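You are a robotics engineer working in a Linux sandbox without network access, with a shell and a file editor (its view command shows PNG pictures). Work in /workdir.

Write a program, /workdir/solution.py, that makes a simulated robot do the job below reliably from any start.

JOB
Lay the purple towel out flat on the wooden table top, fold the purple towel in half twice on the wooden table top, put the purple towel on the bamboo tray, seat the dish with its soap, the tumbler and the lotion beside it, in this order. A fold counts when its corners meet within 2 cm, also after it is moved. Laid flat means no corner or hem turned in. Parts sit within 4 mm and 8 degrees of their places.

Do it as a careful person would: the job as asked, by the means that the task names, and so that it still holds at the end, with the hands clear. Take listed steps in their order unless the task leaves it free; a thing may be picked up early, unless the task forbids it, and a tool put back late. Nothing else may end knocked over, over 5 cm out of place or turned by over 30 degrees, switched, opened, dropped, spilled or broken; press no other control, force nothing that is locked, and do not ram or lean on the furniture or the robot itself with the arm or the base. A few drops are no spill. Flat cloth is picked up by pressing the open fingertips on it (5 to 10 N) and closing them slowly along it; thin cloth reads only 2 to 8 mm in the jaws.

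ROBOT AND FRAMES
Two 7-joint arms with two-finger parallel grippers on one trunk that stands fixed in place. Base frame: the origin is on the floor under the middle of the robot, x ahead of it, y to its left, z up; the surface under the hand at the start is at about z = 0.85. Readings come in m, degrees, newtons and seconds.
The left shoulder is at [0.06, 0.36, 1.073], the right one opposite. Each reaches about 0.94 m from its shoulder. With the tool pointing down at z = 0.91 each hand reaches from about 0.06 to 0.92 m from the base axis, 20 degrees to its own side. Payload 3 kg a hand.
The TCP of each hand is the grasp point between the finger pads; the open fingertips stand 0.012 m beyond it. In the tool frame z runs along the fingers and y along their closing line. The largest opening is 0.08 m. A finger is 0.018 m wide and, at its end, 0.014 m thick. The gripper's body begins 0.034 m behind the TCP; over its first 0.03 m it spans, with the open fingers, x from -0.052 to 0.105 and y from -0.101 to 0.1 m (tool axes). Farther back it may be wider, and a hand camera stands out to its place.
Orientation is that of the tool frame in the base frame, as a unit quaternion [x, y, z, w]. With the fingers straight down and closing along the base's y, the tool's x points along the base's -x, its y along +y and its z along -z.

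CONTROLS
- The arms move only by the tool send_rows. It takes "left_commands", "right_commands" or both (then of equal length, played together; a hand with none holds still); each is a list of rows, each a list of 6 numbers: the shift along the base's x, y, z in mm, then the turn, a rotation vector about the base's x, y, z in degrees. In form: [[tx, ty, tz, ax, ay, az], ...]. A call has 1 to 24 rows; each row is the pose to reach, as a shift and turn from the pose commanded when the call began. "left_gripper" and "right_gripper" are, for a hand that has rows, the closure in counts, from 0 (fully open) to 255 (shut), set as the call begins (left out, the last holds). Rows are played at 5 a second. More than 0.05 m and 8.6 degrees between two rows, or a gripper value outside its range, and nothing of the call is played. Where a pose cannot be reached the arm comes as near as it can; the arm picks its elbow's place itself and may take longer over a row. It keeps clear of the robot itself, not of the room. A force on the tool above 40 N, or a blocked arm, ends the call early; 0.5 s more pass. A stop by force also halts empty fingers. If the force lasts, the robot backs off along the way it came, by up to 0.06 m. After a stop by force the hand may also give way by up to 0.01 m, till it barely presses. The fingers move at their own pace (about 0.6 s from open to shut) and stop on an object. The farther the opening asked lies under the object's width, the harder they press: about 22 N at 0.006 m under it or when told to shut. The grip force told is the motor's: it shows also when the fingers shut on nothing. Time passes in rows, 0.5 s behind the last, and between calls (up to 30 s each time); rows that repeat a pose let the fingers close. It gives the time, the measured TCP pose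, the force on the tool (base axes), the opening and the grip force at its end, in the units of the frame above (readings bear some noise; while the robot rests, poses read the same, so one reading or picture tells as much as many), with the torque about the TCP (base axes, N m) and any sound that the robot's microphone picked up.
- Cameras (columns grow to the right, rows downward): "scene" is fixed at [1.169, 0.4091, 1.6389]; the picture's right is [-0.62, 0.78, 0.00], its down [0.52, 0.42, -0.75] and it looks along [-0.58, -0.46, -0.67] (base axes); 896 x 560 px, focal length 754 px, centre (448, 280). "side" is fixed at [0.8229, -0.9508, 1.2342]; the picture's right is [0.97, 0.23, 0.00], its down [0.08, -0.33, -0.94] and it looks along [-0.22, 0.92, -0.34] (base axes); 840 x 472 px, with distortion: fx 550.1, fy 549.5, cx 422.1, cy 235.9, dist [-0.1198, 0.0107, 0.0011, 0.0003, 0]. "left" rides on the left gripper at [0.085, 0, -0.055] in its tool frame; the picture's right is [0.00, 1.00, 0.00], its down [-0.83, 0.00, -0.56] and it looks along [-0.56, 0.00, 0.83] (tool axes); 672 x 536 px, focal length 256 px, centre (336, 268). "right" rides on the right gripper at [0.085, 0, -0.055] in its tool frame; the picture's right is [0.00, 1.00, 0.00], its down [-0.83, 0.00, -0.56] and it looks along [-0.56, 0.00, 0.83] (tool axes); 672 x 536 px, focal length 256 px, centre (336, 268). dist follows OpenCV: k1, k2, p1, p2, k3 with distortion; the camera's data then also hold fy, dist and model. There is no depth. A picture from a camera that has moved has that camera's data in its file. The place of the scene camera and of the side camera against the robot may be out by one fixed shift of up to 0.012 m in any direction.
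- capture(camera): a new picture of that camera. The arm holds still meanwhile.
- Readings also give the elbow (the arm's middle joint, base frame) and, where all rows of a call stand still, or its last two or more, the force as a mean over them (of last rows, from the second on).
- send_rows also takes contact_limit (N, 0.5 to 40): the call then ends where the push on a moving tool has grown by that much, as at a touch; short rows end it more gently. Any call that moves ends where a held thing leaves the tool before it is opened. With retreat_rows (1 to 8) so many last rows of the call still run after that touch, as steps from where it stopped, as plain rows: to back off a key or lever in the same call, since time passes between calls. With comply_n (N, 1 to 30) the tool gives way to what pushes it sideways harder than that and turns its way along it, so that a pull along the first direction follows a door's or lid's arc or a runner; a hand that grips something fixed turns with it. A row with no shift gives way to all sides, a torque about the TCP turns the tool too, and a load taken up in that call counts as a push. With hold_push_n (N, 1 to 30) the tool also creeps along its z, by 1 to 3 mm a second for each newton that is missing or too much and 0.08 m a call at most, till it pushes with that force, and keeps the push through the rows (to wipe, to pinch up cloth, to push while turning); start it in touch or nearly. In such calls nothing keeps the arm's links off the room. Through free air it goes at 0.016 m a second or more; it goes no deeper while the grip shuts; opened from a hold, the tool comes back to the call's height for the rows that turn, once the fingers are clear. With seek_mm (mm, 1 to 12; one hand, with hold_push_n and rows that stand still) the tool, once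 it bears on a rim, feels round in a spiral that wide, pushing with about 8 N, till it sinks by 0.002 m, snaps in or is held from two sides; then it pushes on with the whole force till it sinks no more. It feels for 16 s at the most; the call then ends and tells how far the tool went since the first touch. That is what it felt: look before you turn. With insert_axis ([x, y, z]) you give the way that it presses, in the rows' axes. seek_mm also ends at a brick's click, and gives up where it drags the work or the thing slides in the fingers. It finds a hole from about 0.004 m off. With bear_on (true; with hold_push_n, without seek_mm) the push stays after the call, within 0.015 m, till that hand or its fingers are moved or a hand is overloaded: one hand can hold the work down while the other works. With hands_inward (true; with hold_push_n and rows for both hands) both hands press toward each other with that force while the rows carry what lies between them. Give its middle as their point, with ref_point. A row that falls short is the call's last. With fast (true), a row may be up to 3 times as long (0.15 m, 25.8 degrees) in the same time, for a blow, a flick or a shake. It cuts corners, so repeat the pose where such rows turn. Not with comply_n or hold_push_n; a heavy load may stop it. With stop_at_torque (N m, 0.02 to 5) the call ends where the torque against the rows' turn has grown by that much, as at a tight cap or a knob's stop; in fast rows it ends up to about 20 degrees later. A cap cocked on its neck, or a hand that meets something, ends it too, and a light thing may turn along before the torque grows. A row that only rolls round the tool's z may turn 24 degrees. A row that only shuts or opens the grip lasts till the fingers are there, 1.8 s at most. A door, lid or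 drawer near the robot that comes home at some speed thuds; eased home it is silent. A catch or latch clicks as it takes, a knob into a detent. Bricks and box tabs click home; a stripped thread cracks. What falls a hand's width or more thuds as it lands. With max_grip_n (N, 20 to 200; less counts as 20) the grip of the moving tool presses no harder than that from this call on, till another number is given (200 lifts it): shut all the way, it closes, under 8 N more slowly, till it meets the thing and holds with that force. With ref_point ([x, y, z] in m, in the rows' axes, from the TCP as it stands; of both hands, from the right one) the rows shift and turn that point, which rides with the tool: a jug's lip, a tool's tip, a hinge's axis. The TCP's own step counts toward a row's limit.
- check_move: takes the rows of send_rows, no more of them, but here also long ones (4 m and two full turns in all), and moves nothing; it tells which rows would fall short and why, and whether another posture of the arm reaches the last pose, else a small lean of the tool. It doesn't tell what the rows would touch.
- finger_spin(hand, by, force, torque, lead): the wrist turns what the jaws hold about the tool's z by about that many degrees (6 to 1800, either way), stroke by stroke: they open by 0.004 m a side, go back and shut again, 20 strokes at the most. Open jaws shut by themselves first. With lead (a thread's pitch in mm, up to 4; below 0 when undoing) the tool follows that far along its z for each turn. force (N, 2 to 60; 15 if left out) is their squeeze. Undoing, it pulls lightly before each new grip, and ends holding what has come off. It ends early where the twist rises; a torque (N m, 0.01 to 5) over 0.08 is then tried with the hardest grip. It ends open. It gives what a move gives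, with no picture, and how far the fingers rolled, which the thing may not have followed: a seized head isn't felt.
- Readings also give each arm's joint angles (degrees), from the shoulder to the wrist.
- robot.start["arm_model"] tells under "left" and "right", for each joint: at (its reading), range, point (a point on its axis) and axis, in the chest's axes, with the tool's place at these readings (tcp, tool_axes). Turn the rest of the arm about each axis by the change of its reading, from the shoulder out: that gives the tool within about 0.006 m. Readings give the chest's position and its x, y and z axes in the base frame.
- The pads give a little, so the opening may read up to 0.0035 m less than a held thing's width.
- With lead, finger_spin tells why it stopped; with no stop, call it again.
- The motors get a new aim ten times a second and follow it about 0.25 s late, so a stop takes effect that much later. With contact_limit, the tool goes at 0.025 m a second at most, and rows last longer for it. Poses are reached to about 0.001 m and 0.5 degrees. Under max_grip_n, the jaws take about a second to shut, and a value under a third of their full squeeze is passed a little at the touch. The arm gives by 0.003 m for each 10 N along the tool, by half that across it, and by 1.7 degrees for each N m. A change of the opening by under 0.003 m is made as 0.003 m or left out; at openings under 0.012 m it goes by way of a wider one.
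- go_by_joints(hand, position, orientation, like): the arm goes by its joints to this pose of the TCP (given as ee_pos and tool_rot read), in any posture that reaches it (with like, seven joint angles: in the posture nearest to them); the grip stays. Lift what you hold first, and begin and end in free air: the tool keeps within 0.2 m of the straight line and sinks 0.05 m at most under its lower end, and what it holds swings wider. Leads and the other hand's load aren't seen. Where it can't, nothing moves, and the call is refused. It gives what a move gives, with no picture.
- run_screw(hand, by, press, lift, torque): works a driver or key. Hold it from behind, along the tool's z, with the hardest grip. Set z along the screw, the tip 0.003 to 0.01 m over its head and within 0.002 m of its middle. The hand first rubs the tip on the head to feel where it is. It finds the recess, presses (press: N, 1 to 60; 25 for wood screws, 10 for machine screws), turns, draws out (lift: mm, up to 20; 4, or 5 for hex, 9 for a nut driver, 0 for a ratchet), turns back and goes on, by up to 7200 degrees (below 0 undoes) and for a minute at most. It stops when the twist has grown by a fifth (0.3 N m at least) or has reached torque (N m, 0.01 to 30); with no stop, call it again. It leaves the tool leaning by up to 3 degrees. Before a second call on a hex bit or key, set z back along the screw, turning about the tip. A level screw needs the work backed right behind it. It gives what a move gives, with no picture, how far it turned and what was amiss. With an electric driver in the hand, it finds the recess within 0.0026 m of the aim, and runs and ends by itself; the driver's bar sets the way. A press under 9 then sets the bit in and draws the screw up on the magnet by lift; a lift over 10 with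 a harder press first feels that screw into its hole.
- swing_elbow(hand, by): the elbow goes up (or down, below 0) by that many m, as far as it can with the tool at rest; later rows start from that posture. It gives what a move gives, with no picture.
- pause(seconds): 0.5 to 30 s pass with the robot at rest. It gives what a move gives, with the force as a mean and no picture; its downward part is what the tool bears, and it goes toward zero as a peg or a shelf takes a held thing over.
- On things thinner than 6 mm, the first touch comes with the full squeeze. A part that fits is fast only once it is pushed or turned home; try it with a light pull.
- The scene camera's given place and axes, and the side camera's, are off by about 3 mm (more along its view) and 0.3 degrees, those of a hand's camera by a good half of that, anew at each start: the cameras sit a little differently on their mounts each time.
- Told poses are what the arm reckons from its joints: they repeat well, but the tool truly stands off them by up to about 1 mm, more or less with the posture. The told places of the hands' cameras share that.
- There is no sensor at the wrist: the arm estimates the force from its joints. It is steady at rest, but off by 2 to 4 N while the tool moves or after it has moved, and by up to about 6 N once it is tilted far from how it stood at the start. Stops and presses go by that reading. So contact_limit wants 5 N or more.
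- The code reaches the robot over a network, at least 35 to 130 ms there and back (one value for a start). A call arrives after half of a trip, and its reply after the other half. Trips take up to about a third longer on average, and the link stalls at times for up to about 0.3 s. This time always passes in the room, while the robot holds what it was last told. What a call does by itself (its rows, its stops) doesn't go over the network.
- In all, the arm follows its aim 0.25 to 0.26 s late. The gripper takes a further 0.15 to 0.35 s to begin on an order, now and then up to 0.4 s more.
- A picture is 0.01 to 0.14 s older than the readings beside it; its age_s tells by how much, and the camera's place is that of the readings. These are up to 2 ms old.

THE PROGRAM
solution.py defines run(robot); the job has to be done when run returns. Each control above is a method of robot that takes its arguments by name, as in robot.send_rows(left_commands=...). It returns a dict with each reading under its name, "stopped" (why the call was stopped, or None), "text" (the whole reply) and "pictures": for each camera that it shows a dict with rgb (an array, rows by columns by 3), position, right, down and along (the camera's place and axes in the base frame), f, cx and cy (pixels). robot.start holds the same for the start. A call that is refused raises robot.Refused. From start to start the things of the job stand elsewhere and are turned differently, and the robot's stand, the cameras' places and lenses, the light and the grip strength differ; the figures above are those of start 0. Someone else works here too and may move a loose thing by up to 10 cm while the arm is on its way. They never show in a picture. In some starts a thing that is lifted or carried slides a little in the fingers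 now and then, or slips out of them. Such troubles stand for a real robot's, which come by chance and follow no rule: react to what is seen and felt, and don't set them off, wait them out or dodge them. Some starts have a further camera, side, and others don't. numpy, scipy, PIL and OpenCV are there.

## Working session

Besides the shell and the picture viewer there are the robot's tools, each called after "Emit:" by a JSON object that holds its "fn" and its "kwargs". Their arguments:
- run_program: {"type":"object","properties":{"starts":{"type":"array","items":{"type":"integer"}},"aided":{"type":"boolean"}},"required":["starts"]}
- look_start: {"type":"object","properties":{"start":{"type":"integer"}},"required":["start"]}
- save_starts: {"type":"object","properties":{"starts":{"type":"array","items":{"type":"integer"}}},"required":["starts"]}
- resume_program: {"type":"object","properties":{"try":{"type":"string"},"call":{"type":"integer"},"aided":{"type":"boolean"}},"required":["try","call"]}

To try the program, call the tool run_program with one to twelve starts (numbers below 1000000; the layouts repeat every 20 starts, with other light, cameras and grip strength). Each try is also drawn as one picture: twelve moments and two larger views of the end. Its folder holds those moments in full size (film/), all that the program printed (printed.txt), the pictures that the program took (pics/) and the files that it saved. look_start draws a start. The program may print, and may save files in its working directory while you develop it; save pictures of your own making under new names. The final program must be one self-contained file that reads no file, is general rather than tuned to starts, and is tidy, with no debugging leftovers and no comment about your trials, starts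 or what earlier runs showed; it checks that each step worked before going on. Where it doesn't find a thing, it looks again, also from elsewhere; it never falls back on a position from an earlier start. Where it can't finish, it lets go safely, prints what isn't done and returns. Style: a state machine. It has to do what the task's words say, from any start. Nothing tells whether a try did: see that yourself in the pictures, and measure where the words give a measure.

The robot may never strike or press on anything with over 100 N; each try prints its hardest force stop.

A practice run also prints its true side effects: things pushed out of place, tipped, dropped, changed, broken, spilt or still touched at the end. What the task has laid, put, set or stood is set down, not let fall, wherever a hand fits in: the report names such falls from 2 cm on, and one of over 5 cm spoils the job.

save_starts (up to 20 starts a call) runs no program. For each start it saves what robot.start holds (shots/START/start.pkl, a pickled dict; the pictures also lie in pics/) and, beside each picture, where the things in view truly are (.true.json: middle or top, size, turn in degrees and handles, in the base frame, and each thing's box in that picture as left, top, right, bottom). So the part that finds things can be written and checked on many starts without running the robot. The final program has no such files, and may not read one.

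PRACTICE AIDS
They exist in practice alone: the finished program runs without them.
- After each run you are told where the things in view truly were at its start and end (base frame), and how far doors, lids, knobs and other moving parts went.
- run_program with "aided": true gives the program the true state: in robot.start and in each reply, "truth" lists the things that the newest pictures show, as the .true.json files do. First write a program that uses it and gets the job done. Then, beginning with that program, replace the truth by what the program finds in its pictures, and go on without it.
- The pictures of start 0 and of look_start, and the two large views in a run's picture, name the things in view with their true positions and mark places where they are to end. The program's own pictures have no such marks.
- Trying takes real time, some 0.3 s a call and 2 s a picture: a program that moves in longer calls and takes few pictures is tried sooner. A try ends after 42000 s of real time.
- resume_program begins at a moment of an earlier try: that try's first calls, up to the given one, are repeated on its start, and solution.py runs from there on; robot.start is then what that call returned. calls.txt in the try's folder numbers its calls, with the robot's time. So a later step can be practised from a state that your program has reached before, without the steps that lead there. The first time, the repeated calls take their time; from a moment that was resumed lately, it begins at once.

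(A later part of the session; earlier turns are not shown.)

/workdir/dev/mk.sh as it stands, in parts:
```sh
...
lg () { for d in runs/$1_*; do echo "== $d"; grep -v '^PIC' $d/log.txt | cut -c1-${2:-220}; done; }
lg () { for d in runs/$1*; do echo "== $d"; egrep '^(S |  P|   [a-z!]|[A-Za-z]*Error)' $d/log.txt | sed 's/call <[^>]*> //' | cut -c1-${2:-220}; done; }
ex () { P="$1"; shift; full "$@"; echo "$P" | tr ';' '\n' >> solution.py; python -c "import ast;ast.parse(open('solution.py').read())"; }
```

View /tmp/s.png

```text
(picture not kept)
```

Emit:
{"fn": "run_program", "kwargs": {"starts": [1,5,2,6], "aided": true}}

```text
start 1: the program ran to its end; ended at 134 s after 105 calls; force stops 0; side effects: none; picture: runs/056_start1/film.png
truly, at the start (base frame, m): purple towel middle [0.501, 0.351, 0.862], its own corners [[0.514, 0.209, 0.853], [0.521, 0.206, 0.871], [0.54, 0.489, 0.878], [0.466, 0.497, 0.853]], 31% lying open; wooden table top top [0.835, -0.15, 0.85], turned -90.0 degrees; bamboo tray top [0.715, -0.166, 0.856], turned -90.0 degrees; ribbed soap dish middle [0.516, -0.126, 0.864], turned -2.0 degrees; guest soap middle [0.513, -0.23, 0.867], turned -57.0 degrees; teal tumbler middle [0.51, -0.312, 0.894], turned -92.0 degrees; guest lotion bottle middle [0.508, -0.378, 0.894], turned -92.0 degrees; guest goods tray middle [0.512, -0.238, 0.854], turned -92.0 degrees; bamboo guest tray middle [0.715, -0.22, 0.863], turned -90.0 degrees; pink tablet middle [0.78, 0.464, 0.857], turned 90.0 degrees; orange tablet middle [0.759, 0.485, 0.857], turned 90.0 degrees; worn brush head middle [0.948, 0.15, 1.043], turned -90.0 degrees; foundation brush middle [0.86, 0.307, 0.857], turned 87.0 degrees; tablet dish middle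 [0.78, 0.485, 0.857], turned 90.0 degrees; yellow tablet middle [0.801, 0.485, 0.857], turned 90.0 degrees; white tablet middle [0.78, 0.506, 0.857], turned 90.0 degrees
truly, at the end (base frame, m): purple towel middle [0.501, 0.351, 0.862], its own corners [[0.514, 0.209, 0.853], [0.521, 0.206, 0.871], [0.54, 0.489, 0.878], [0.466, 0.497, 0.853]], 31% lying open; wooden table top top [0.835, -0.15, 0.85], turned -90.0 degrees; bamboo tray top [0.715, -0.166, 0.856], turned -90.0 degrees; ribbed soap dish middle [0.647, -0.328, 0.865], turned -90.0 degrees; guest soap middle [0.646, -0.327, 0.877], turned -89.0 degrees; teal tumbler middle [0.734, -0.328, 0.895], turned -92.0 degrees; guest lotion bottle middle [0.803, -0.327, 0.895], turned -92.0 degrees; bamboo guest tray middle [0.715, -0.22, 0.863], turned -90.0 degrees; guest goods tray middle [0.512, -0.238, 0.854], turned -92.0 degrees; nail lamp start button middle [1.017, -0.401, 0.958], slid to -0.0 (shut 0.0, open 0.003); nail lamp middle [1.05, -0.365, 0.903], turned -90.0 degrees; battery charger middle [1.045, -0.165, 0.869], turned -90.0 degrees; tweezers leg middle [0.777, -0.613, 0.858], turned to -0.0 degrees (shut 6.0, open 0.0); tweezers middle [0.783, -0.615, 0.858], turned -88.0 degrees; battery tester button middle [1.028, -0.054, 0.874], slid to -0.0 (shut 0.0, open 0.003); battery tester middle [1.02, -0.035, 0.867], turned -90.0 degrees
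truly, parts that move: nail lamp start button slides from 0 (shut) to 3 (open) mm: -0 at the start, -0 to -0 on the way, -0 at the end; tweezers leg turns from 6 (shut) to 0 (open) degrees: -0 at the start, -0 to -0 on the way, -0 at the end; battery tester button slides from 0 (shut) to 3 (open) mm: -0 at the start, -0 to -0 on the way, -0 at the end

start 5: the program ran to its end; ended at 162 s after 115 calls; force stops 0; side effects: none; picture: runs/056_start5/film.png
truly, at the start (base frame, m): purple towel middle [0.672, 0.428, 0.862], its own corners [[0.669, 0.285, 0.853], [0.676, 0.282, 0.871], [0.726, 0.561, 0.878], [0.654, 0.577, 0.853]], 31% lying open; wooden table top top [0.885, -0.1, 0.85], turned -90.0 degrees; bamboo tray top [0.765, -0.116, 0.856], turned -90.0 degrees; ribbed soap dish middle [0.546, -0.081, 0.864], turned 4.0 degrees; guest soap middle [0.554, -0.185, 0.867], turned -51.0 degrees; teal tumbler middle [0.561, -0.267, 0.894], turned -86.0 degrees; guest lotion bottle middle [0.566, -0.332, 0.894], turned -86.0 degrees; guest goods tray middle [0.555, -0.193, 0.854], turned -86.0 degrees; bamboo guest tray middle [0.765, -0.17, 0.863], turned -90.0 degrees; foundation brush middle [0.91, 0.357, 0.857], turned 87.0 degrees; orange tablet middle [0.809, 0.535, 0.857], turned 90.0 degrees; worn brush head middle [0.998, 0.2, 1.043], turned -90.0 degrees; pink tablet middle [0.83, 0.514, 0.857], turned 90.0 degrees
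truly, at the end (base frame, m): purple towel middle [0.672, 0.428, 0.862], its own corners [[0.669, 0.285, 0.853], [0.676, 0.282, 0.871], [0.726, 0.561, 0.878], [0.654, 0.577, 0.853]], 31% lying open; wooden table top top [0.885, -0.1, 0.85], turned -90.0 degrees; bamboo tray top [0.765, -0.116, 0.856], turned -90.0 degrees; ribbed soap dish middle [0.696, -0.279, 0.865], turned -90.0 degrees; guest soap middle [0.695, -0.278, 0.877], turned -91.0 degrees; teal tumbler middle [0.783, -0.278, 0.895], turned -86.0 degrees; guest lotion bottle middle [0.852, -0.278, 0.895], turned -86.0 degrees; bamboo guest tray middle [0.765, -0.17, 0.863], turned -90.0 degrees; guest goods tray middle [0.555, -0.193, 0.854], turned -86.0 degrees; nail lamp start button middle [1.067, -0.351, 0.958], slid to -0.0 (shut 0.0, open 0.003); nail lamp middle [1.1, -0.315, 0.903], turned -90.0 degrees; battery charger middle [1.095, -0.115, 0.869], turned -90.0 degrees; tweezers leg middle [0.827, -0.563, 0.858], turned to -0.0 degrees (shut 6.0, open 0.0); tweezers middle [0.833, -0.565, 0.858], turned -88.0 degrees; battery tester button middle [1.078, -0.004, 0.874], slid to -0.0 (shut 0.0, open 0.003); battery tester middle [1.07, 0.015, 0.867], turned -90.0 degrees
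truly, parts that move: nail lamp start button slides from 0 (shut) to 3 (open) mm: -0 at the start, -0 to -0 on the way, -0 at the end; tweezers leg turns from 6 (shut) to 0 (open) degrees: -0 at the start, -0 to -0 on the way, -0 at the end; battery tester button slides from 0 (shut) to 3 (open) mm: -0 at the start, -0 to -0 on the way, -0 at the end

start 2: the program ran to its end; ended at 388 s after 280 calls; force stops 0; side effects: none; picture: runs/056_start2/film.png
truly, at the start (base frame, m): purple towel middle [0.507, 0.228, 0.862], its own corners [[0.495, 0.086, 0.853], [0.501, 0.082, 0.871], [0.569, 0.357, 0.877], [0.498, 0.378, 0.853]], 31% lying open; wooden table top top [0.785, -0.3, 0.85], turned -90.0 degrees; bamboo tray top [0.665, -0.316, 0.856], turned -90.0 degrees; ribbed soap dish middle [0.46, -0.247, 0.864], turned 1.0 degrees; guest soap middle [0.462, -0.351, 0.867], turned -54.0 degrees; teal tumbler middle [0.447, -0.441, 0.894], turned 179.0 degrees; guest lotion bottle middle [0.465, -0.499, 0.894], turned -89.0 degrees; guest goods tray middle [0.462, -0.359, 0.854], turned -89.0 degrees; worn brush head middle [0.898, 0.0, 1.043], turned -90.0 degrees; bamboo guest tray middle [0.665, -0.37, 0.863], turned -90.0 degrees; toothbrush button middle [0.885, 0.0, 0.95], slid to -0.0 (shut 0.0, open 0.003); foundation brush middle [0.81, 0.157, 0.857], turned 87.0 degrees; electric toothbrush middle [0.9, 0.0, 0.925], turned -90.0 degrees; powder brush middle [0.85, 0.157, 0.86], turned 94.0 degrees; new brush head middle [0.862, -0.05, 0.892], turned 90.0 degrees; pink tablet middle [0.73, 0.314, 0.857], turned 90.0 degrees
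truly, at the end (base frame, m): purple towel middle [0.507, 0.228, 0.862], its own corners [[0.495, 0.086, 0.853], [0.501, 0.082, 0.871], [0.569, 0.357, 0.877], [0.498, 0.378, 0.853]], 31% lying open; wooden table top top [0.785, -0.3, 0.85], turned -90.0 degrees; bamboo tray top [0.665, -0.316, 0.856], turned -90.0 degrees; ribbed soap dish middle [0.597, -0.478, 0.865], turned 90.0 degrees; guest soap middle [0.597, -0.48, 0.877], turned -90.0 degrees; teal tumbler middle [0.685, -0.477, 0.895], turned 179.0 degrees; guest lotion bottle middle [0.591, -0.572, 0.874], turned 66.0 degrees; bamboo guest tray middle [0.665, -0.37, 0.863], turned -90.0 degrees; nail lamp start button middle [0.967, -0.551, 0.958], slid to -0.0 (shut 0.0, open 0.003); nail lamp middle [1.0, -0.515, 0.903], turned -90.0 degrees; battery charger middle [0.995, -0.315, 0.869], turned -90.0 degrees; guest goods tray middle [0.462, -0.359, 0.854], turned -89.0 degrees; battery tester button middle [0.978, -0.204, 0.874], slid to -0.0 (shut 0.0, open 0.003); orange tablet middle [0.709, 0.335, 0.857], turned 90.0 degrees; battery tester middle [0.97, -0.185, 0.867], turned -90.0 degrees; pink tablet middle [0.73, 0.314, 0.857], turned 90.0 degrees
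truly, parts that move: toothbrush button slides from 0 (shut) to 3 (open) mm: -0 at the start, -0 to -0 on the way, -0 at the end; nail lamp start button slides from 0 (shut) to 3 (open) mm: -0 at the start, -0 to -0 on the way, -0 at the end; tweezers leg turns from 6 (shut) to 0 (open) degrees: -0 at the start, -0 to -0 on the way, -0 at the end; battery tester button slides from 0 (shut) to 3 (open) mm: -0 at the start, -0 to -0 on the way, -0 at the end

start 6: the program ran to its end; ended at 334 s after 244 calls; force stops 0; side effects: none; picture: runs/056_start6/film.png
truly, at the start (base frame, m): purple towel middle [0.517, 0.452, 0.862], its own corners [[0.513, 0.309, 0.853], [0.519, 0.306, 0.871], [0.573, 0.584, 0.878], [0.5, 0.601, 0.853]], 30% lying open; wooden table top top [0.785, -0.15, 0.85], turned -90.0 degrees; bamboo tray top [0.665, -0.167, 0.856], turned -90.0 degrees; ribbed soap dish middle [0.47, -0.107, 0.864], turned -5.0 degrees; guest soap middle [0.462, -0.211, 0.867], turned -60.0 degrees; teal tumbler middle [0.455, -0.293, 0.894], turned -95.0 degrees; guest lotion bottle middle [0.45, -0.358, 0.894], turned -95.0 degrees; guest goods tray middle [0.461, -0.219, 0.854], turned -95.0 degrees; bamboo guest tray middle [0.665, -0.22, 0.863], turned -90.0 degrees; worn brush head middle [0.898, 0.15, 1.043], turned -90.0 degrees; toothbrush button middle [0.885, 0.15, 0.95], slid to -0.0 (shut 0.0, open 0.003); foundation brush middle [0.81, 0.307, 0.857], turned 87.0 degrees; new brush head middle [0.862, 0.1, 0.892], turned 90.0 degrees; electric toothbrush middle [0.9, 0.15, 0.925], turned -90.0 degrees; powder brush middle [0.85, 0.307, 0.86], turned 94.0 degrees; pink tablet middle [0.73, 0.464, 0.857], turned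 90.0 degrees
truly, at the end (base frame, m): purple towel middle [0.517, 0.452, 0.862], its own corners [[0.513, 0.309, 0.853], [0.519, 0.306, 0.871], [0.573, 0.584, 0.878], [0.5, 0.601, 0.853]], 30% lying open; wooden table top top [0.785, -0.15, 0.85], turned -90.0 degrees; bamboo tray top [0.665, -0.167, 0.856], turned -90.0 degrees; ribbed soap dish middle [0.598, -0.327, 0.865], turned -91.0 degrees; guest soap middle [0.6, -0.326, 0.877], turned -93.0 degrees; teal tumbler middle [0.684, -0.328, 0.895], turned -95.0 degrees; guest lotion bottle middle [0.516, -0.32, 0.889], turned 170.0 degrees; guest goods tray middle [0.461, -0.219, 0.854], turned -95.0 degrees; bamboo guest tray middle [0.665, -0.22, 0.863], turned -90.0 degrees; orange tablet middle [0.709, 0.485, 0.857], turned 90.0 degrees; pink tablet middle [0.73, 0.464, 0.857], turned 90.0 degrees; tablet dish middle [0.73, 0.485, 0.857], turned 90.0 degrees; white tablet middle [0.73, 0.506, 0.857], turned 90.0 degrees; yellow tablet middle [0.751, 0.485, 0.857], turned 90.0 degrees; foundation brush middle [0.81, 0.307, 0.857], turned 87.0 degrees; tweezers leg middle [0.727, -0.614, 0.858], turned to -0.0 degrees (shut 6.0, open 0.0)
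truly, parts that move: toothbrush button slides from 0 (shut) to 3 (open) mm: -0 at the start, -0 to -0 on the way, -0 at the end; nail lamp start button slides from 0 (shut) to 3 (open) mm: -0 at the start, -0 to -0 on the way, -0 at the end; tweezers leg turns from 6 (shut) to 0 (open) degrees: -0 at the start, -0 to -0 on the way, -0 at the end; battery tester button slides from 0 (shut) to 3 (open) mm: -0 at the start, -0 to -0 on the way, -0 at the end; uv sanitizer lid turns from 0 (shut) to 105 (open) degrees: -0 at the start, -0 to -0 on the way, -0 at the end; uv sanitizer start button slides from 0 (shut) to 3 (open) mm: -0 at the start, -0 to -0 on the way, -0 at the end
```

```bash
cd /workdir; cp dev/solution_v51.py solution.py; for s in 1 5 2 6; do echo == $s; grep -v '^PIC' runs/056_start$s/log.txt | sed 's/ J \[.*//; s/dish .*| lotion/lotion/' | sed -n '/dropped/,$p' | cut -c1-170 | head -32; done
```

```text
== 1
   dropped from 109
S put_item FAIL t107-115 lotion [-207.0, -158.0, 44.0] y-92
  P put_item: the lotion slipped out
S find_item ok t118-126 lotion [88.0, -107.0, 45.0] y-92
S check_seat ok t126-130 lotion [88.0, -107.0, 45.0] y-92
S review ok t130-132 lotion [88.0, -107.0, 45.0] y-92
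  P Done.
== 5
   dropped from 108
S put_item FAIL t113-120 lotion [-199.0, -162.0, 44.0] y-86
  P put_item: the lotion slipped out
S find_item ok t124-130 lotion [-199.0, -163.0, 44.0] y-86
   grasp lotion h 0.049 p 0 150>150 gap 0.015
   take 29.4 F 21.7
S take_item ok t130-141 lotion [-199.0, -163.0, 44.0] y-86
   held lotion met 0.83 off [-0.5, -0.4, -0.6] tilt 1.8
   !! t149 stopped in row 6 (right hand): the force on the tool changed by as much as was asked; the  []
   lower [-0.1, 0.0, 0.1] True
S put_item ok t141-152 lotion [87.0, -108.0, 68.0] y-85
S check_seat ok t152-154 lotion [87.0, -108.0, 45.0] y-86
S review ok t154-160 lotion [87.0, -108.0, 45.0] y-86
  P Done.
== 2
   dropped from 109
S put_item FAIL t120-129 lotion [-200.0, -129.0, 44.0] y-89
  P put_item: the lotion slipped out
S find_item FAIL t133-152 lotion [-74.0, -202.0, 24.0] y66
  P find_item: the lotion is not to be seen
S find_item FAIL t156-176 lotion [-74.0, -202.0, 24.0] y66
  P find_item: the lotion is not to be seen
S find_item FAIL t179-199 lotion [-74.0, -202.0, 24.0] y66
  P find_item: the lotion is not to be seen
S find_item FAIL t202-221 lotion [-74.0, -202.0, 24.0] y66
  P find_item: the lotion is not to be seen
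S find_item FAIL t225-246 lotion [-74.0, -202.0, 24.0] y66
  P find_item: the lotion is not to be seen
S find_item FAIL t249-268 lotion [-74.0, -202.0, 24.0] y66
  P find_item: the lotion is not to be seen
S find_item FAIL t272-292 lotion [-74.0, -202.0, 24.0] y66
  P find_item: the lotion is not to be seen
S find_item FAIL t295-315 lotion [-74.0, -202.0, 24.0] y66
  P find_item: the lotion is not to be seen
S find_item FAIL t319-339 lotion [-74.0, -202.0, 24.0] y66
  P find_item: the lotion is not to be seen
S find_item FAIL t342-361 lotion [-74.0, -202.0, 24.0] y66
  P find_item: the lotion is not to be seen
S find_item FAIL t364-382 lotion [-74.0, -202.0, 24.0] y66
  P find_item: the lotion is not to be seen
  P Not done: seat the lotion
== 6
   dropped from 109
S put_item FAIL t109-119 lotion [-215.0, -138.0, 44.0] y-95
  P put_item: the lotion slipped out
S find_item FAIL t124-143 lotion [-149.0, -100.0, 39.0] y170
  P find_item: the lotion is not to be seen
S find_item FAIL t147-164 lotion [-149.0, -100.0, 39.0] y170
  P find_item: the lotion is not to be seen
S find_item ok t169-175 lotion [-149.0, -100.0, 39.0] y170
   grasp lotion h 0.049 p 10 150>150 gap 0.015
   take 50.1 F 0.0
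S take_item FAIL t175-182 lotion [-149.0, -100.0, 39.0] y170
  P take_item: the lotion is no longer there
S find_item ok t189-194 lotion [-149.0, -100.0, 39.0] y170
   grasp lotion h 0.049 p 10 150>150 gap 0.015
   take 50.1 F 0.0
S take_item FAIL t194-200 lotion [-149.0, -100.0, 39.0] y170
  P take_item: the lotion is no longer there
S find_item ok t203-211 lotion [-149.0, -100.0, 39.0] y170
   grasp lotion h 0.049 p 10 150>150 gap 0.015
   take 50.1 F 0.1
S take_item FAIL t211-217 lotion [-149.0, -100.0, 39.0] y170
  P take_item: the lotion is no longer there
S find_item ok t219-228 lotion [-149.0, -100.0, 39.0] y170
   grasp lotion h 0.049 p 10 150>150 gap 0.015
   take 50.1 F 0.0
S take_item FAIL t228-234 lotion [-149.0, -100.0, 39.0] y170
  P take_item: the lotion is no longer there
S find_item FAIL t238-261 lotion [-149.0, -100.0, 39.0] y170
  P find_item: the lotion is not to be seen
S find_item FAIL t263-282 lotion [-149.0, -100.0, 39.0] y170
  P find_item: the lotion is not to be seen
S find_item ok t286-292 lotion [-149.0, -100.0, 39.0] y170
```

```bash
cd /workdir && cmp solution.py dev/solution_v51.py && echo same && wc -l src/*.py solution.py && diff -r src dev/src_v51; cat dev/t_lot.py; ls runs | tail -20
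```

```text
same
   207 src/a_motion.py
   106 src/b_view.py
   413 src/c_models.py
   146 src/d_towel.py
   124 src/e_plan.py
   772 src/f_job.py
  1761 solution.py
  3529 total
diff -r src/c_models.py dev/src_v51/c_models.py
341,342c341
<                                     ("white", circle(0.004, 0.018, (-0.02, 0))),
<                                     ("peach", box((-0.007, -0.004, 0.046, 0.048), (-0.006, 0, 0.006), (0.028,)))))}
---
>                                     ("white", circle(0.004, 0.018, (-0.02, 0)))))}
diff -r src/f_job.py dev/src_v51/f_job.py
628,633d627
<     def lookouts(self):
<         """The poses from which the goods are looked for; the last one sees behind the seated tumbler."""
<         spots = ((0.13, -0.06, 0.22), (0.09, -0.16, 0.28), (0.09, 0.14, 0.28), (0.22, 0.0, 0.26))
<         return [*(Pose(vec(self.edge + x, self.tray.xy[1] + beside), height) for x, beside, height in spots),
<                 Pose(self.seat_of(LOTION).xy + [-0.02, 0.05], 0.18, 90)]
< 
643,644c637,638
<         for pose in self.lookouts():
<             self.go_over(pose, 0.13, jaws=FULL_OPENING)
---
>         for x, beside, height in ((0.13, -0.06, 0.22), (0.09, -0.16, 0.28), (0.09, 0.14, 0.28), (0.22, 0.0, 0.26)):
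>             self.go_over(Pose(vec(self.edge + x, y + beside), height), 0.13, jaws=FULL_OPENING)
import sys; sys.path.insert(0,'/workdir/dev')
from vt import *
import os
from multiprocessing import Pool
OLD=TOPPLED[LOTION]
def with_peach(pts): return toppled(LOTION,(*OLD.marks[:2],('peach',pts)))
VAR=[OLD,with_peach(box((-.008,-.005),(-.006,0,.006),(.027,))),with_peach(box((-.007,-.004,.046,.048),(-.006,0,.006),(.028,)))]
def one(run):
    P=pics(run); v0=view_of(P[0]); out=[]; seen=set()
    for p in P:
        t=tr(p,NAME[LOTION])
        if p['tag'] not in('find_item','stand_up') or not t or t['tilt']<60: continue
        key=(tuple(np.round(p['info']['tcp'],2)),tuple(t['centre']))
        if key in seen: continue
        seen.add(key); v=view_of(p,np.array(p['info']['mount']),wood=v0.wood); c=vec(*t['centre'][:2])
        if not v.sees(np.array([t['centre']]))[0]: continue
        r=''
        for sh in VAR:
            s,pl=locate(sh,v,Grid(c-.1,c+.1,.003))
            r+=' | %.2f %3.0f'%(s,1000*np.linalg.norm(pl.of([.011,0,.015])-t['centre'])) if pl else ' |    -    '
        out.append('%s %s h %.2f d %.2f %s'%(run,p['file'][-13:-10],v.hand.height,np.linalg.norm(v.hand.xy-c),r))
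    return out
runs=[d for d in sorted(os.listdir('runs')) if d[:3] in('048','049','050')]
for l in sum(Pool(8).map(one,runs),[]): print(l)
D='runs/054_start297/pics/%03d_right.png'; v0=file_view(D%3)
V=[file_view(D%k,wood=v0.wood) for k in (3,8,12)]
tray,met,mount=fit(TRAY,Place.upright((.815,-.32),0),V,on_level(),(6,4,3,2),[.002]*3+[.003]*3); print(tray.xy,met,np.round(mount,5).tolist())
for k in (248,251,254,257,260):
    v=file_view(D%k,mount,v0.wood); print(k,[('%.2f'%s,pl and mm(pl.xy)) for s,pl in (locate(sh,v,Grid(vec(.485,-.67),vec(.945,.04),.003),[vec(.747,-.428),vec(.834,-.428)]) for sh in VAR)])
051_start278
052_start273
053_start152
054_start280
054_start282
054_start284
054_start285
054_start288
054_start289
054_start291
054_start292
054_start294
054_start296
054_start297
054_start299
055_start297
056_start1
056_start2
056_start5
056_start6
```

```bash
cd /workdir && cat src/a_motion.py src/b_view.py
```

```text
import itertools
import math
from collections import Counter
from dataclasses import dataclass, replace

import cv2
import numpy as np
from scipy import ndimage
from scipy.spatial.transform import Rotation

TABLE_Z = 0.85
LEFT, RIGHT = "left", "right"
BOTH = (LEFT, RIGHT)
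SIDE = {LEFT: 1, RIGHT: -1}
SHOULDER = {LEFT: np.array([0.06, 0.36, 1.073]), RIGHT: np.array([0.06, -0.36, 1.073])}
ARM_LENGTH, WRIST_OFFSET, HAND_LENGTH = 0.704, 0.088, 0.207
FULL_OPENING = 0.08
FINGERTIP = 0.012


class StepFailed(Exception):
    """A step did not give the result that the next one needs."""


def vec(*values):
    return np.array(values, float)


def unit(v):
    return v / np.linalg.norm(v)


def heading(degrees):
    return vec(math.cos(math.radians(degrees)), math.sin(math.radians(degrees)))


def bearing(v):
    return math.degrees(math.atan2(v[1], v[0]))


def left_of(v):
    return vec(-v[1], v[0])


def wrap(degrees, period=360.0, around=0.0):
    return (degrees - around + period / 2) % period - period / 2 + around


# ---------------------------------------------------------------- motion

FINGERS_DOWN = Rotation.from_quat([0, 1, 0, 0])


@dataclass(frozen=True)
class Pose:
    """A tool pose: place, height over the table, turn about the vertical, lean of the fingers.

    At yaw 0 the jaws close along y and the camera is on the robot's side.
    The lean is a horizontal vector, in degrees, toward which the fingers point.
    """
    xy: np.ndarray
    height: float
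    yaw: float = 0.0
    lean: np.ndarray = (0.0, 0.0)

    @property
    def point(self):
        return vec(*self.xy, TABLE_Z + self.height)

    @property
    def rotation(self):
        tip = Rotation.from_rotvec([self.lean[1], -self.lean[0], 0], degrees=True)
        return tip * Rotation.from_euler("z", self.yaw, degrees=True) * FINGERS_DOWN

    @staticmethod
    def measured(point, quaternion, near_yaw):
        rotation = Rotation.from_quat(quaternion)
        fingers = rotation.apply([0, 0, 1])
        spread = math.hypot(fingers[0], fingers[1])
        lean = fingers[:2] / max(spread, 1e-9) * math.degrees(math.atan2(spread, -fingers[2]))
        upright = Rotation.from_rotvec([-lean[1], lean[0], 0], degrees=True) * rotation
        yaw = wrap(bearing(upright.apply([-1, 0, 0])), around=near_yaw)
        return Pose(vec(*point[:2]), point[2] - TABLE_Z, yaw, lean)

    def at(self, height):
        return replace(self, height=height)

    def moved(self, by=(0.0, 0.0), up=0.0):
        return replace(self, xy=self.xy + np.asarray(by), height=self.height + up)

    def toward(self, other, share):
        def mix(a, b):
            return np.asarray(a) + (np.asarray(b) - np.asarray(a)) * share
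        return Pose(mix(self.xy, other.xy), float(mix(self.height, other.height)),
                    float(mix(self.yaw, other.yaw)), mix(self.lean, other.lean))

    def rows_to(self, other, step):
        turn = abs(other.yaw - self.yaw) + np.linalg.norm(np.subtract(other.lean, self.lean))
        return max(1, math.ceil(np.linalg.norm(other.point - self.point) / step), math.ceil(turn / 8.0))


def stretch(hand, xy):
    return float(np.linalg.norm(xy - SHOULDER[hand][:2]))


def farthest_x(hand, y):
    """How far ahead the hand can press on the table with its fingers nearly upright."""
    return SHOULDER[hand][0] + math.sqrt(0.82 ** 2 - (y - SHOULDER[hand][1]) ** 2)


def spare_reach(hand, pose):
    """How much farther from the shoulder the wrist could be."""
    fingers = pose.rotation.apply([0, 0, 1])
    flange = pose.point - HAND_LENGTH * fingers - SHOULDER[hand]
    along = flange @ fingers
    return ARM_LENGTH - math.hypot(along, np.linalg.norm(flange - along * fingers) - WRIST_OFFSET)


def within_reach(hand, pose):
    """The pose, leaning outward as far as it must to be reached."""
    outward = unit(pose.xy - SHOULDER[hand][:2])
    while spare_reach(hand, pose) < 0 and np.dot(pose.lean, outward) < 45:
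        pose = replace(pose, lean=pose.lean + outward)
    return pose


def reachable(poses):
    return {hand: within_reach(hand, pose) for hand, pose in poses.items()}


def at_height(poses, height):
    return reachable({hand: pose.at(height) for hand, pose in poses.items()})


class Arms:
    """Moves both hands through absolute poses and keeps the latest readings."""

    def __init__(self, robot):
        self.robot = robot
        self.pose = {hand: Pose(vec(0, 0), 0) for hand in BOTH}
        self.note(robot.start)

    def note(self, reply, **near):
        """Takes in the readings. Each yaw is counted within half a turn of the pose given, or else of the last one."""
        self.reply, self.at_rest = reply, False
        for hand, pose in {**self.pose, **near}.items():
            self.pose[hand] = Pose.measured(reply[hand + "_ee_pos"], reply[hand + "_tool_rot"], pose.yaw)

    def come_to_rest(self):
        """The arms still creep a little when a call returns."""
        if not self.at_rest:
            self.note(self.robot.pause(seconds=0.5))
            self.at_rest = True

    def opening(self, hand):
        return self.reply[hand + "_opening"]

    def send(self, rows, jaws=None, **options):
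        """One call; True if all of it was played."""
        for hand, poses in rows.items():
            now = self.pose[hand]
            options[hand + "_commands"] = [
                [*((pose.point - now.point) * 1000).tolist(),
                 *(pose.rotation * now.rotation.inv()).as_rotvec(degrees=True).tolist()]
                for pose in poses]
            if jaws is not None:
                options[hand + "_gripper"] = round(255 * (1 - min(jaws, FULL_OPENING) / FULL_OPENING))
        self.note(self.robot.send_rows(**options), **{hand: poses[len(poses) // 2] for hand, poses in rows.items()})
        return not self.reply["stopped"] and "out of reach" not in self.reply["text"]

    def try_move(self, *stations, step=0.045, dwell=0, **options):
        """Goes through the stations, each a dict of hand and pose; False if cut short."""
        rows = {hand: [self.pose[hand]] for hand in stations[0]}
        for station in stations:
            count = max(rows[hand][-1].rows_to(pose, step) for hand, pose in station.items())
            for hand, pose in station.items():
                start = rows[hand][-1]
                rows[hand] += [start.toward(pose, (k + 1) / count) for k in range(count)]
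        rows = {hand: poses[1:] + poses[-1:] * dwell for hand, poses in rows.items()}
        total = len(next(iter(rows.values())))
        size = math.ceil(total / math.ceil(total / 24))
        for first in range(0, total, size):
            if not self.send({hand: poses[first:first + size] for hand, poses in rows.items()}, **options):
                return False
            options.pop("jaws", None)
        return True

    def move(self, *stations, **options):
        if not self.try_move(*stations, **options):
            raise StepFailed(self.reply["stopped"] or "a pose was out of reach")

    def stay(self, hands, rows=1, **options):
        return self.send({hand: [self.pose[hand]] * rows for hand in hands}, **options)

    def raised(self, hands, up, by=(0.0, 0.0)):
        return reachable({hand: self.pose[hand].moved(by, up) for hand in hands})

    def is_twisted(self, hand):
        return np.abs(self.reply[hand + "_joint angles"])[[1, 2, 4]].max() > 80

    def untwist(self, hand, pose):
        """Goes to the pose by the joints, into a posture with the elbow up."""
        swing = bearing(pose.xy - SHOULDER[hand][:2])
        like = [-SIDE[hand] * swing, 10, 0, 120, 0, 70, SIDE[hand] * (pose.yaw - swing)]
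        reply = self.robot.go_by_joints(hand=hand, position=pose.point.tolist(),
                                        orientation=pose.rotation.as_quat().tolist(), like=like)
        self.note(reply, **{hand: pose})


# ---------------------------------------------------------------- pictures

def lift(xy, height):
    """Points on a level at this height over the table."""
    xy = np.asarray(xy, float)
    return np.concatenate([xy, np.full((*xy.shape[:-1], 1), TABLE_Z + height)], -1)


def box(xs, ys, zs):
    return np.array([(x, y, z) for x in xs for y in ys for z in zs], float)


def ramp(values, zero, one):
    return np.clip((values - zero) / (one - zero), 0, 1)


def sample(image, pixels):
    """The image between its pixels; zero outside it."""
    places = [pixels[..., 1] - 0.5, pixels[..., 0] - 0.5]
    return ndimage.map_coordinates(image, places, order=1)


@dataclass(frozen=True)
class Grid:
    """Square cells over a patch of the table; rows run along x and columns along y."""
    low: np.ndarray
    high: np.ndarray
    cell: float

    def points(self, height):
        xs, ys = (np.arange(a, b, self.cell) for a, b in zip(self.low, self.high))
        return lift(np.stack(np.meshgrid(xs, ys, indexing="ij"), -1), height)

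    def xy(self, cells):
        return self.low + self.cell * np.asarray(cells)


class View:
    """A picture of a hand's camera, with how much each pixel looks like each material."""

    def __init__(self, picture, hand_pose, opening, mount, wood):
        self.told_position = np.asarray(picture["position"], float)
        self.told_axes = np.array([picture["right"], picture["down"], picture["along"]], float)
        self.focal, self.centre = picture["f"], vec(picture["cx"], picture["cy"])
        self.remount(mount)
        self.clear = self.beside_hand(picture["rgb"].shape[:2], hand_pose, opening)
        self.colour = cv2.GaussianBlur(picture["rgb"].astype(np.float32), (0, 0), 0.7)
        colour = np.log(self.colour + 4)
        channels = np.array([colour[..., 0] - colour[..., 1], colour[..., 2] - colour[..., 1], colour[..., 1]])
        self.wood = self.find_wood(channels) if wood is None else wood
        self.looks = self.materials(*(channels - self.wood[:, None, None]))

    def remount(self, mount):
        """Corrects the told camera by a shift and a turn in its own axes."""
        self.position = self.told_position + mount[:3] @ self.told_axes
        self.axes = Rotation.from_rotvec(mount[3:]).as_matrix() @ self.told_axes

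    def project(self, points):
        local = (points - self.position) @ self.axes.T
        return self.centre + self.focal * local[..., :2] / np.maximum(local[..., 2:], 1e-3)

    def at(self, material, points):
        return sample(self.looks[material], self.project(points))

    def sees(self, points):
        return sample(self.clear, self.project(points)) > 0.99

    def beside_hand(self, size, hand_pose, opening):
        parts = [box((-0.028, 0.024), (-0.1, 0.1), (-0.036, -0.05))]
        for side in (-1, 1):
            parts.append(np.vstack([
                box((-0.009, 0.009), side * (opening / 2 + vec(-0.001, 0.015)), (0.0115,)),
                box((-0.01, 0.011), side * (opening / 2 + vec(-0.001, 0.03)), (-0.034,))]))
        clear = np.ones(size, np.float32)
        for part in parts:
            pixels = self.project(hand_pose.point + hand_pose.rotation.apply(part))
            cv2.fillConvexPoly(clear, cv2.convexHull(pixels.astype(np.int32)), 0)
        return clear

    def find_wood(self, channels):
        """The colour of the table top, in a picture that shows much of it."""
        red, blue, _ = channels
        wood = (red > 0.08) & (red < 0.5) & (blue < -0.27) & (self.clear > 0)
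        return np.median(channels[:, wood if wood.mean() > 0.02 else self.clear > 0], axis=1)

    @staticmethod
    def materials(red, blue, light):
        """The channels are logarithms, relative to the wood: red and blue over green, and green."""
        teal = ramp(red, -0.24, -0.42)
        peach = (ramp(blue + red, 0.08, 0.16) * ramp(red, -0.09, -0.04)
                 * ramp(blue, 0.04, 0.1) * ramp(blue, 0.45, 0.35))
        pale = ramp(red, -0.05, -0.08) * ramp(light, -0.15, 0.05) * ramp(blue + red, 0.36, 0.28) * (1 - teal)
        return {
            "light": light,
            "warmth": red - blue,
            "wood": ramp(blue - red - 0.5 * np.maximum(light, -0.3), 0.28, 0.18),
            "purple": ramp(np.minimum(0.95 * blue, blue + 1.2 * red), 0.22, 0.42),
            "teal": np.maximum(teal, ramp(light, -1.8, -2.4) * ramp(red, 0.0, -0.15)),
            "cream": pale * ramp(blue - red + 0.25 * light, 0.1, 0.17) * ramp(blue - 0.3 * light, 0.27, 0.21),
            "soap": (ramp(red + 0.42 * blue, 0.02, -0.02) * ramp(blue - 0.3 * np.maximum(light, 0), 0.24, 0.16)
                     * ramp(light, -1.0, -0.6) * (1 - teal)),
            "white": pale * ramp(blue, 0.2, 0.27),
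            "peach": peach,
            "lotion": np.maximum(peach, pale * ramp(blue, 0.04, 0.12))}
```

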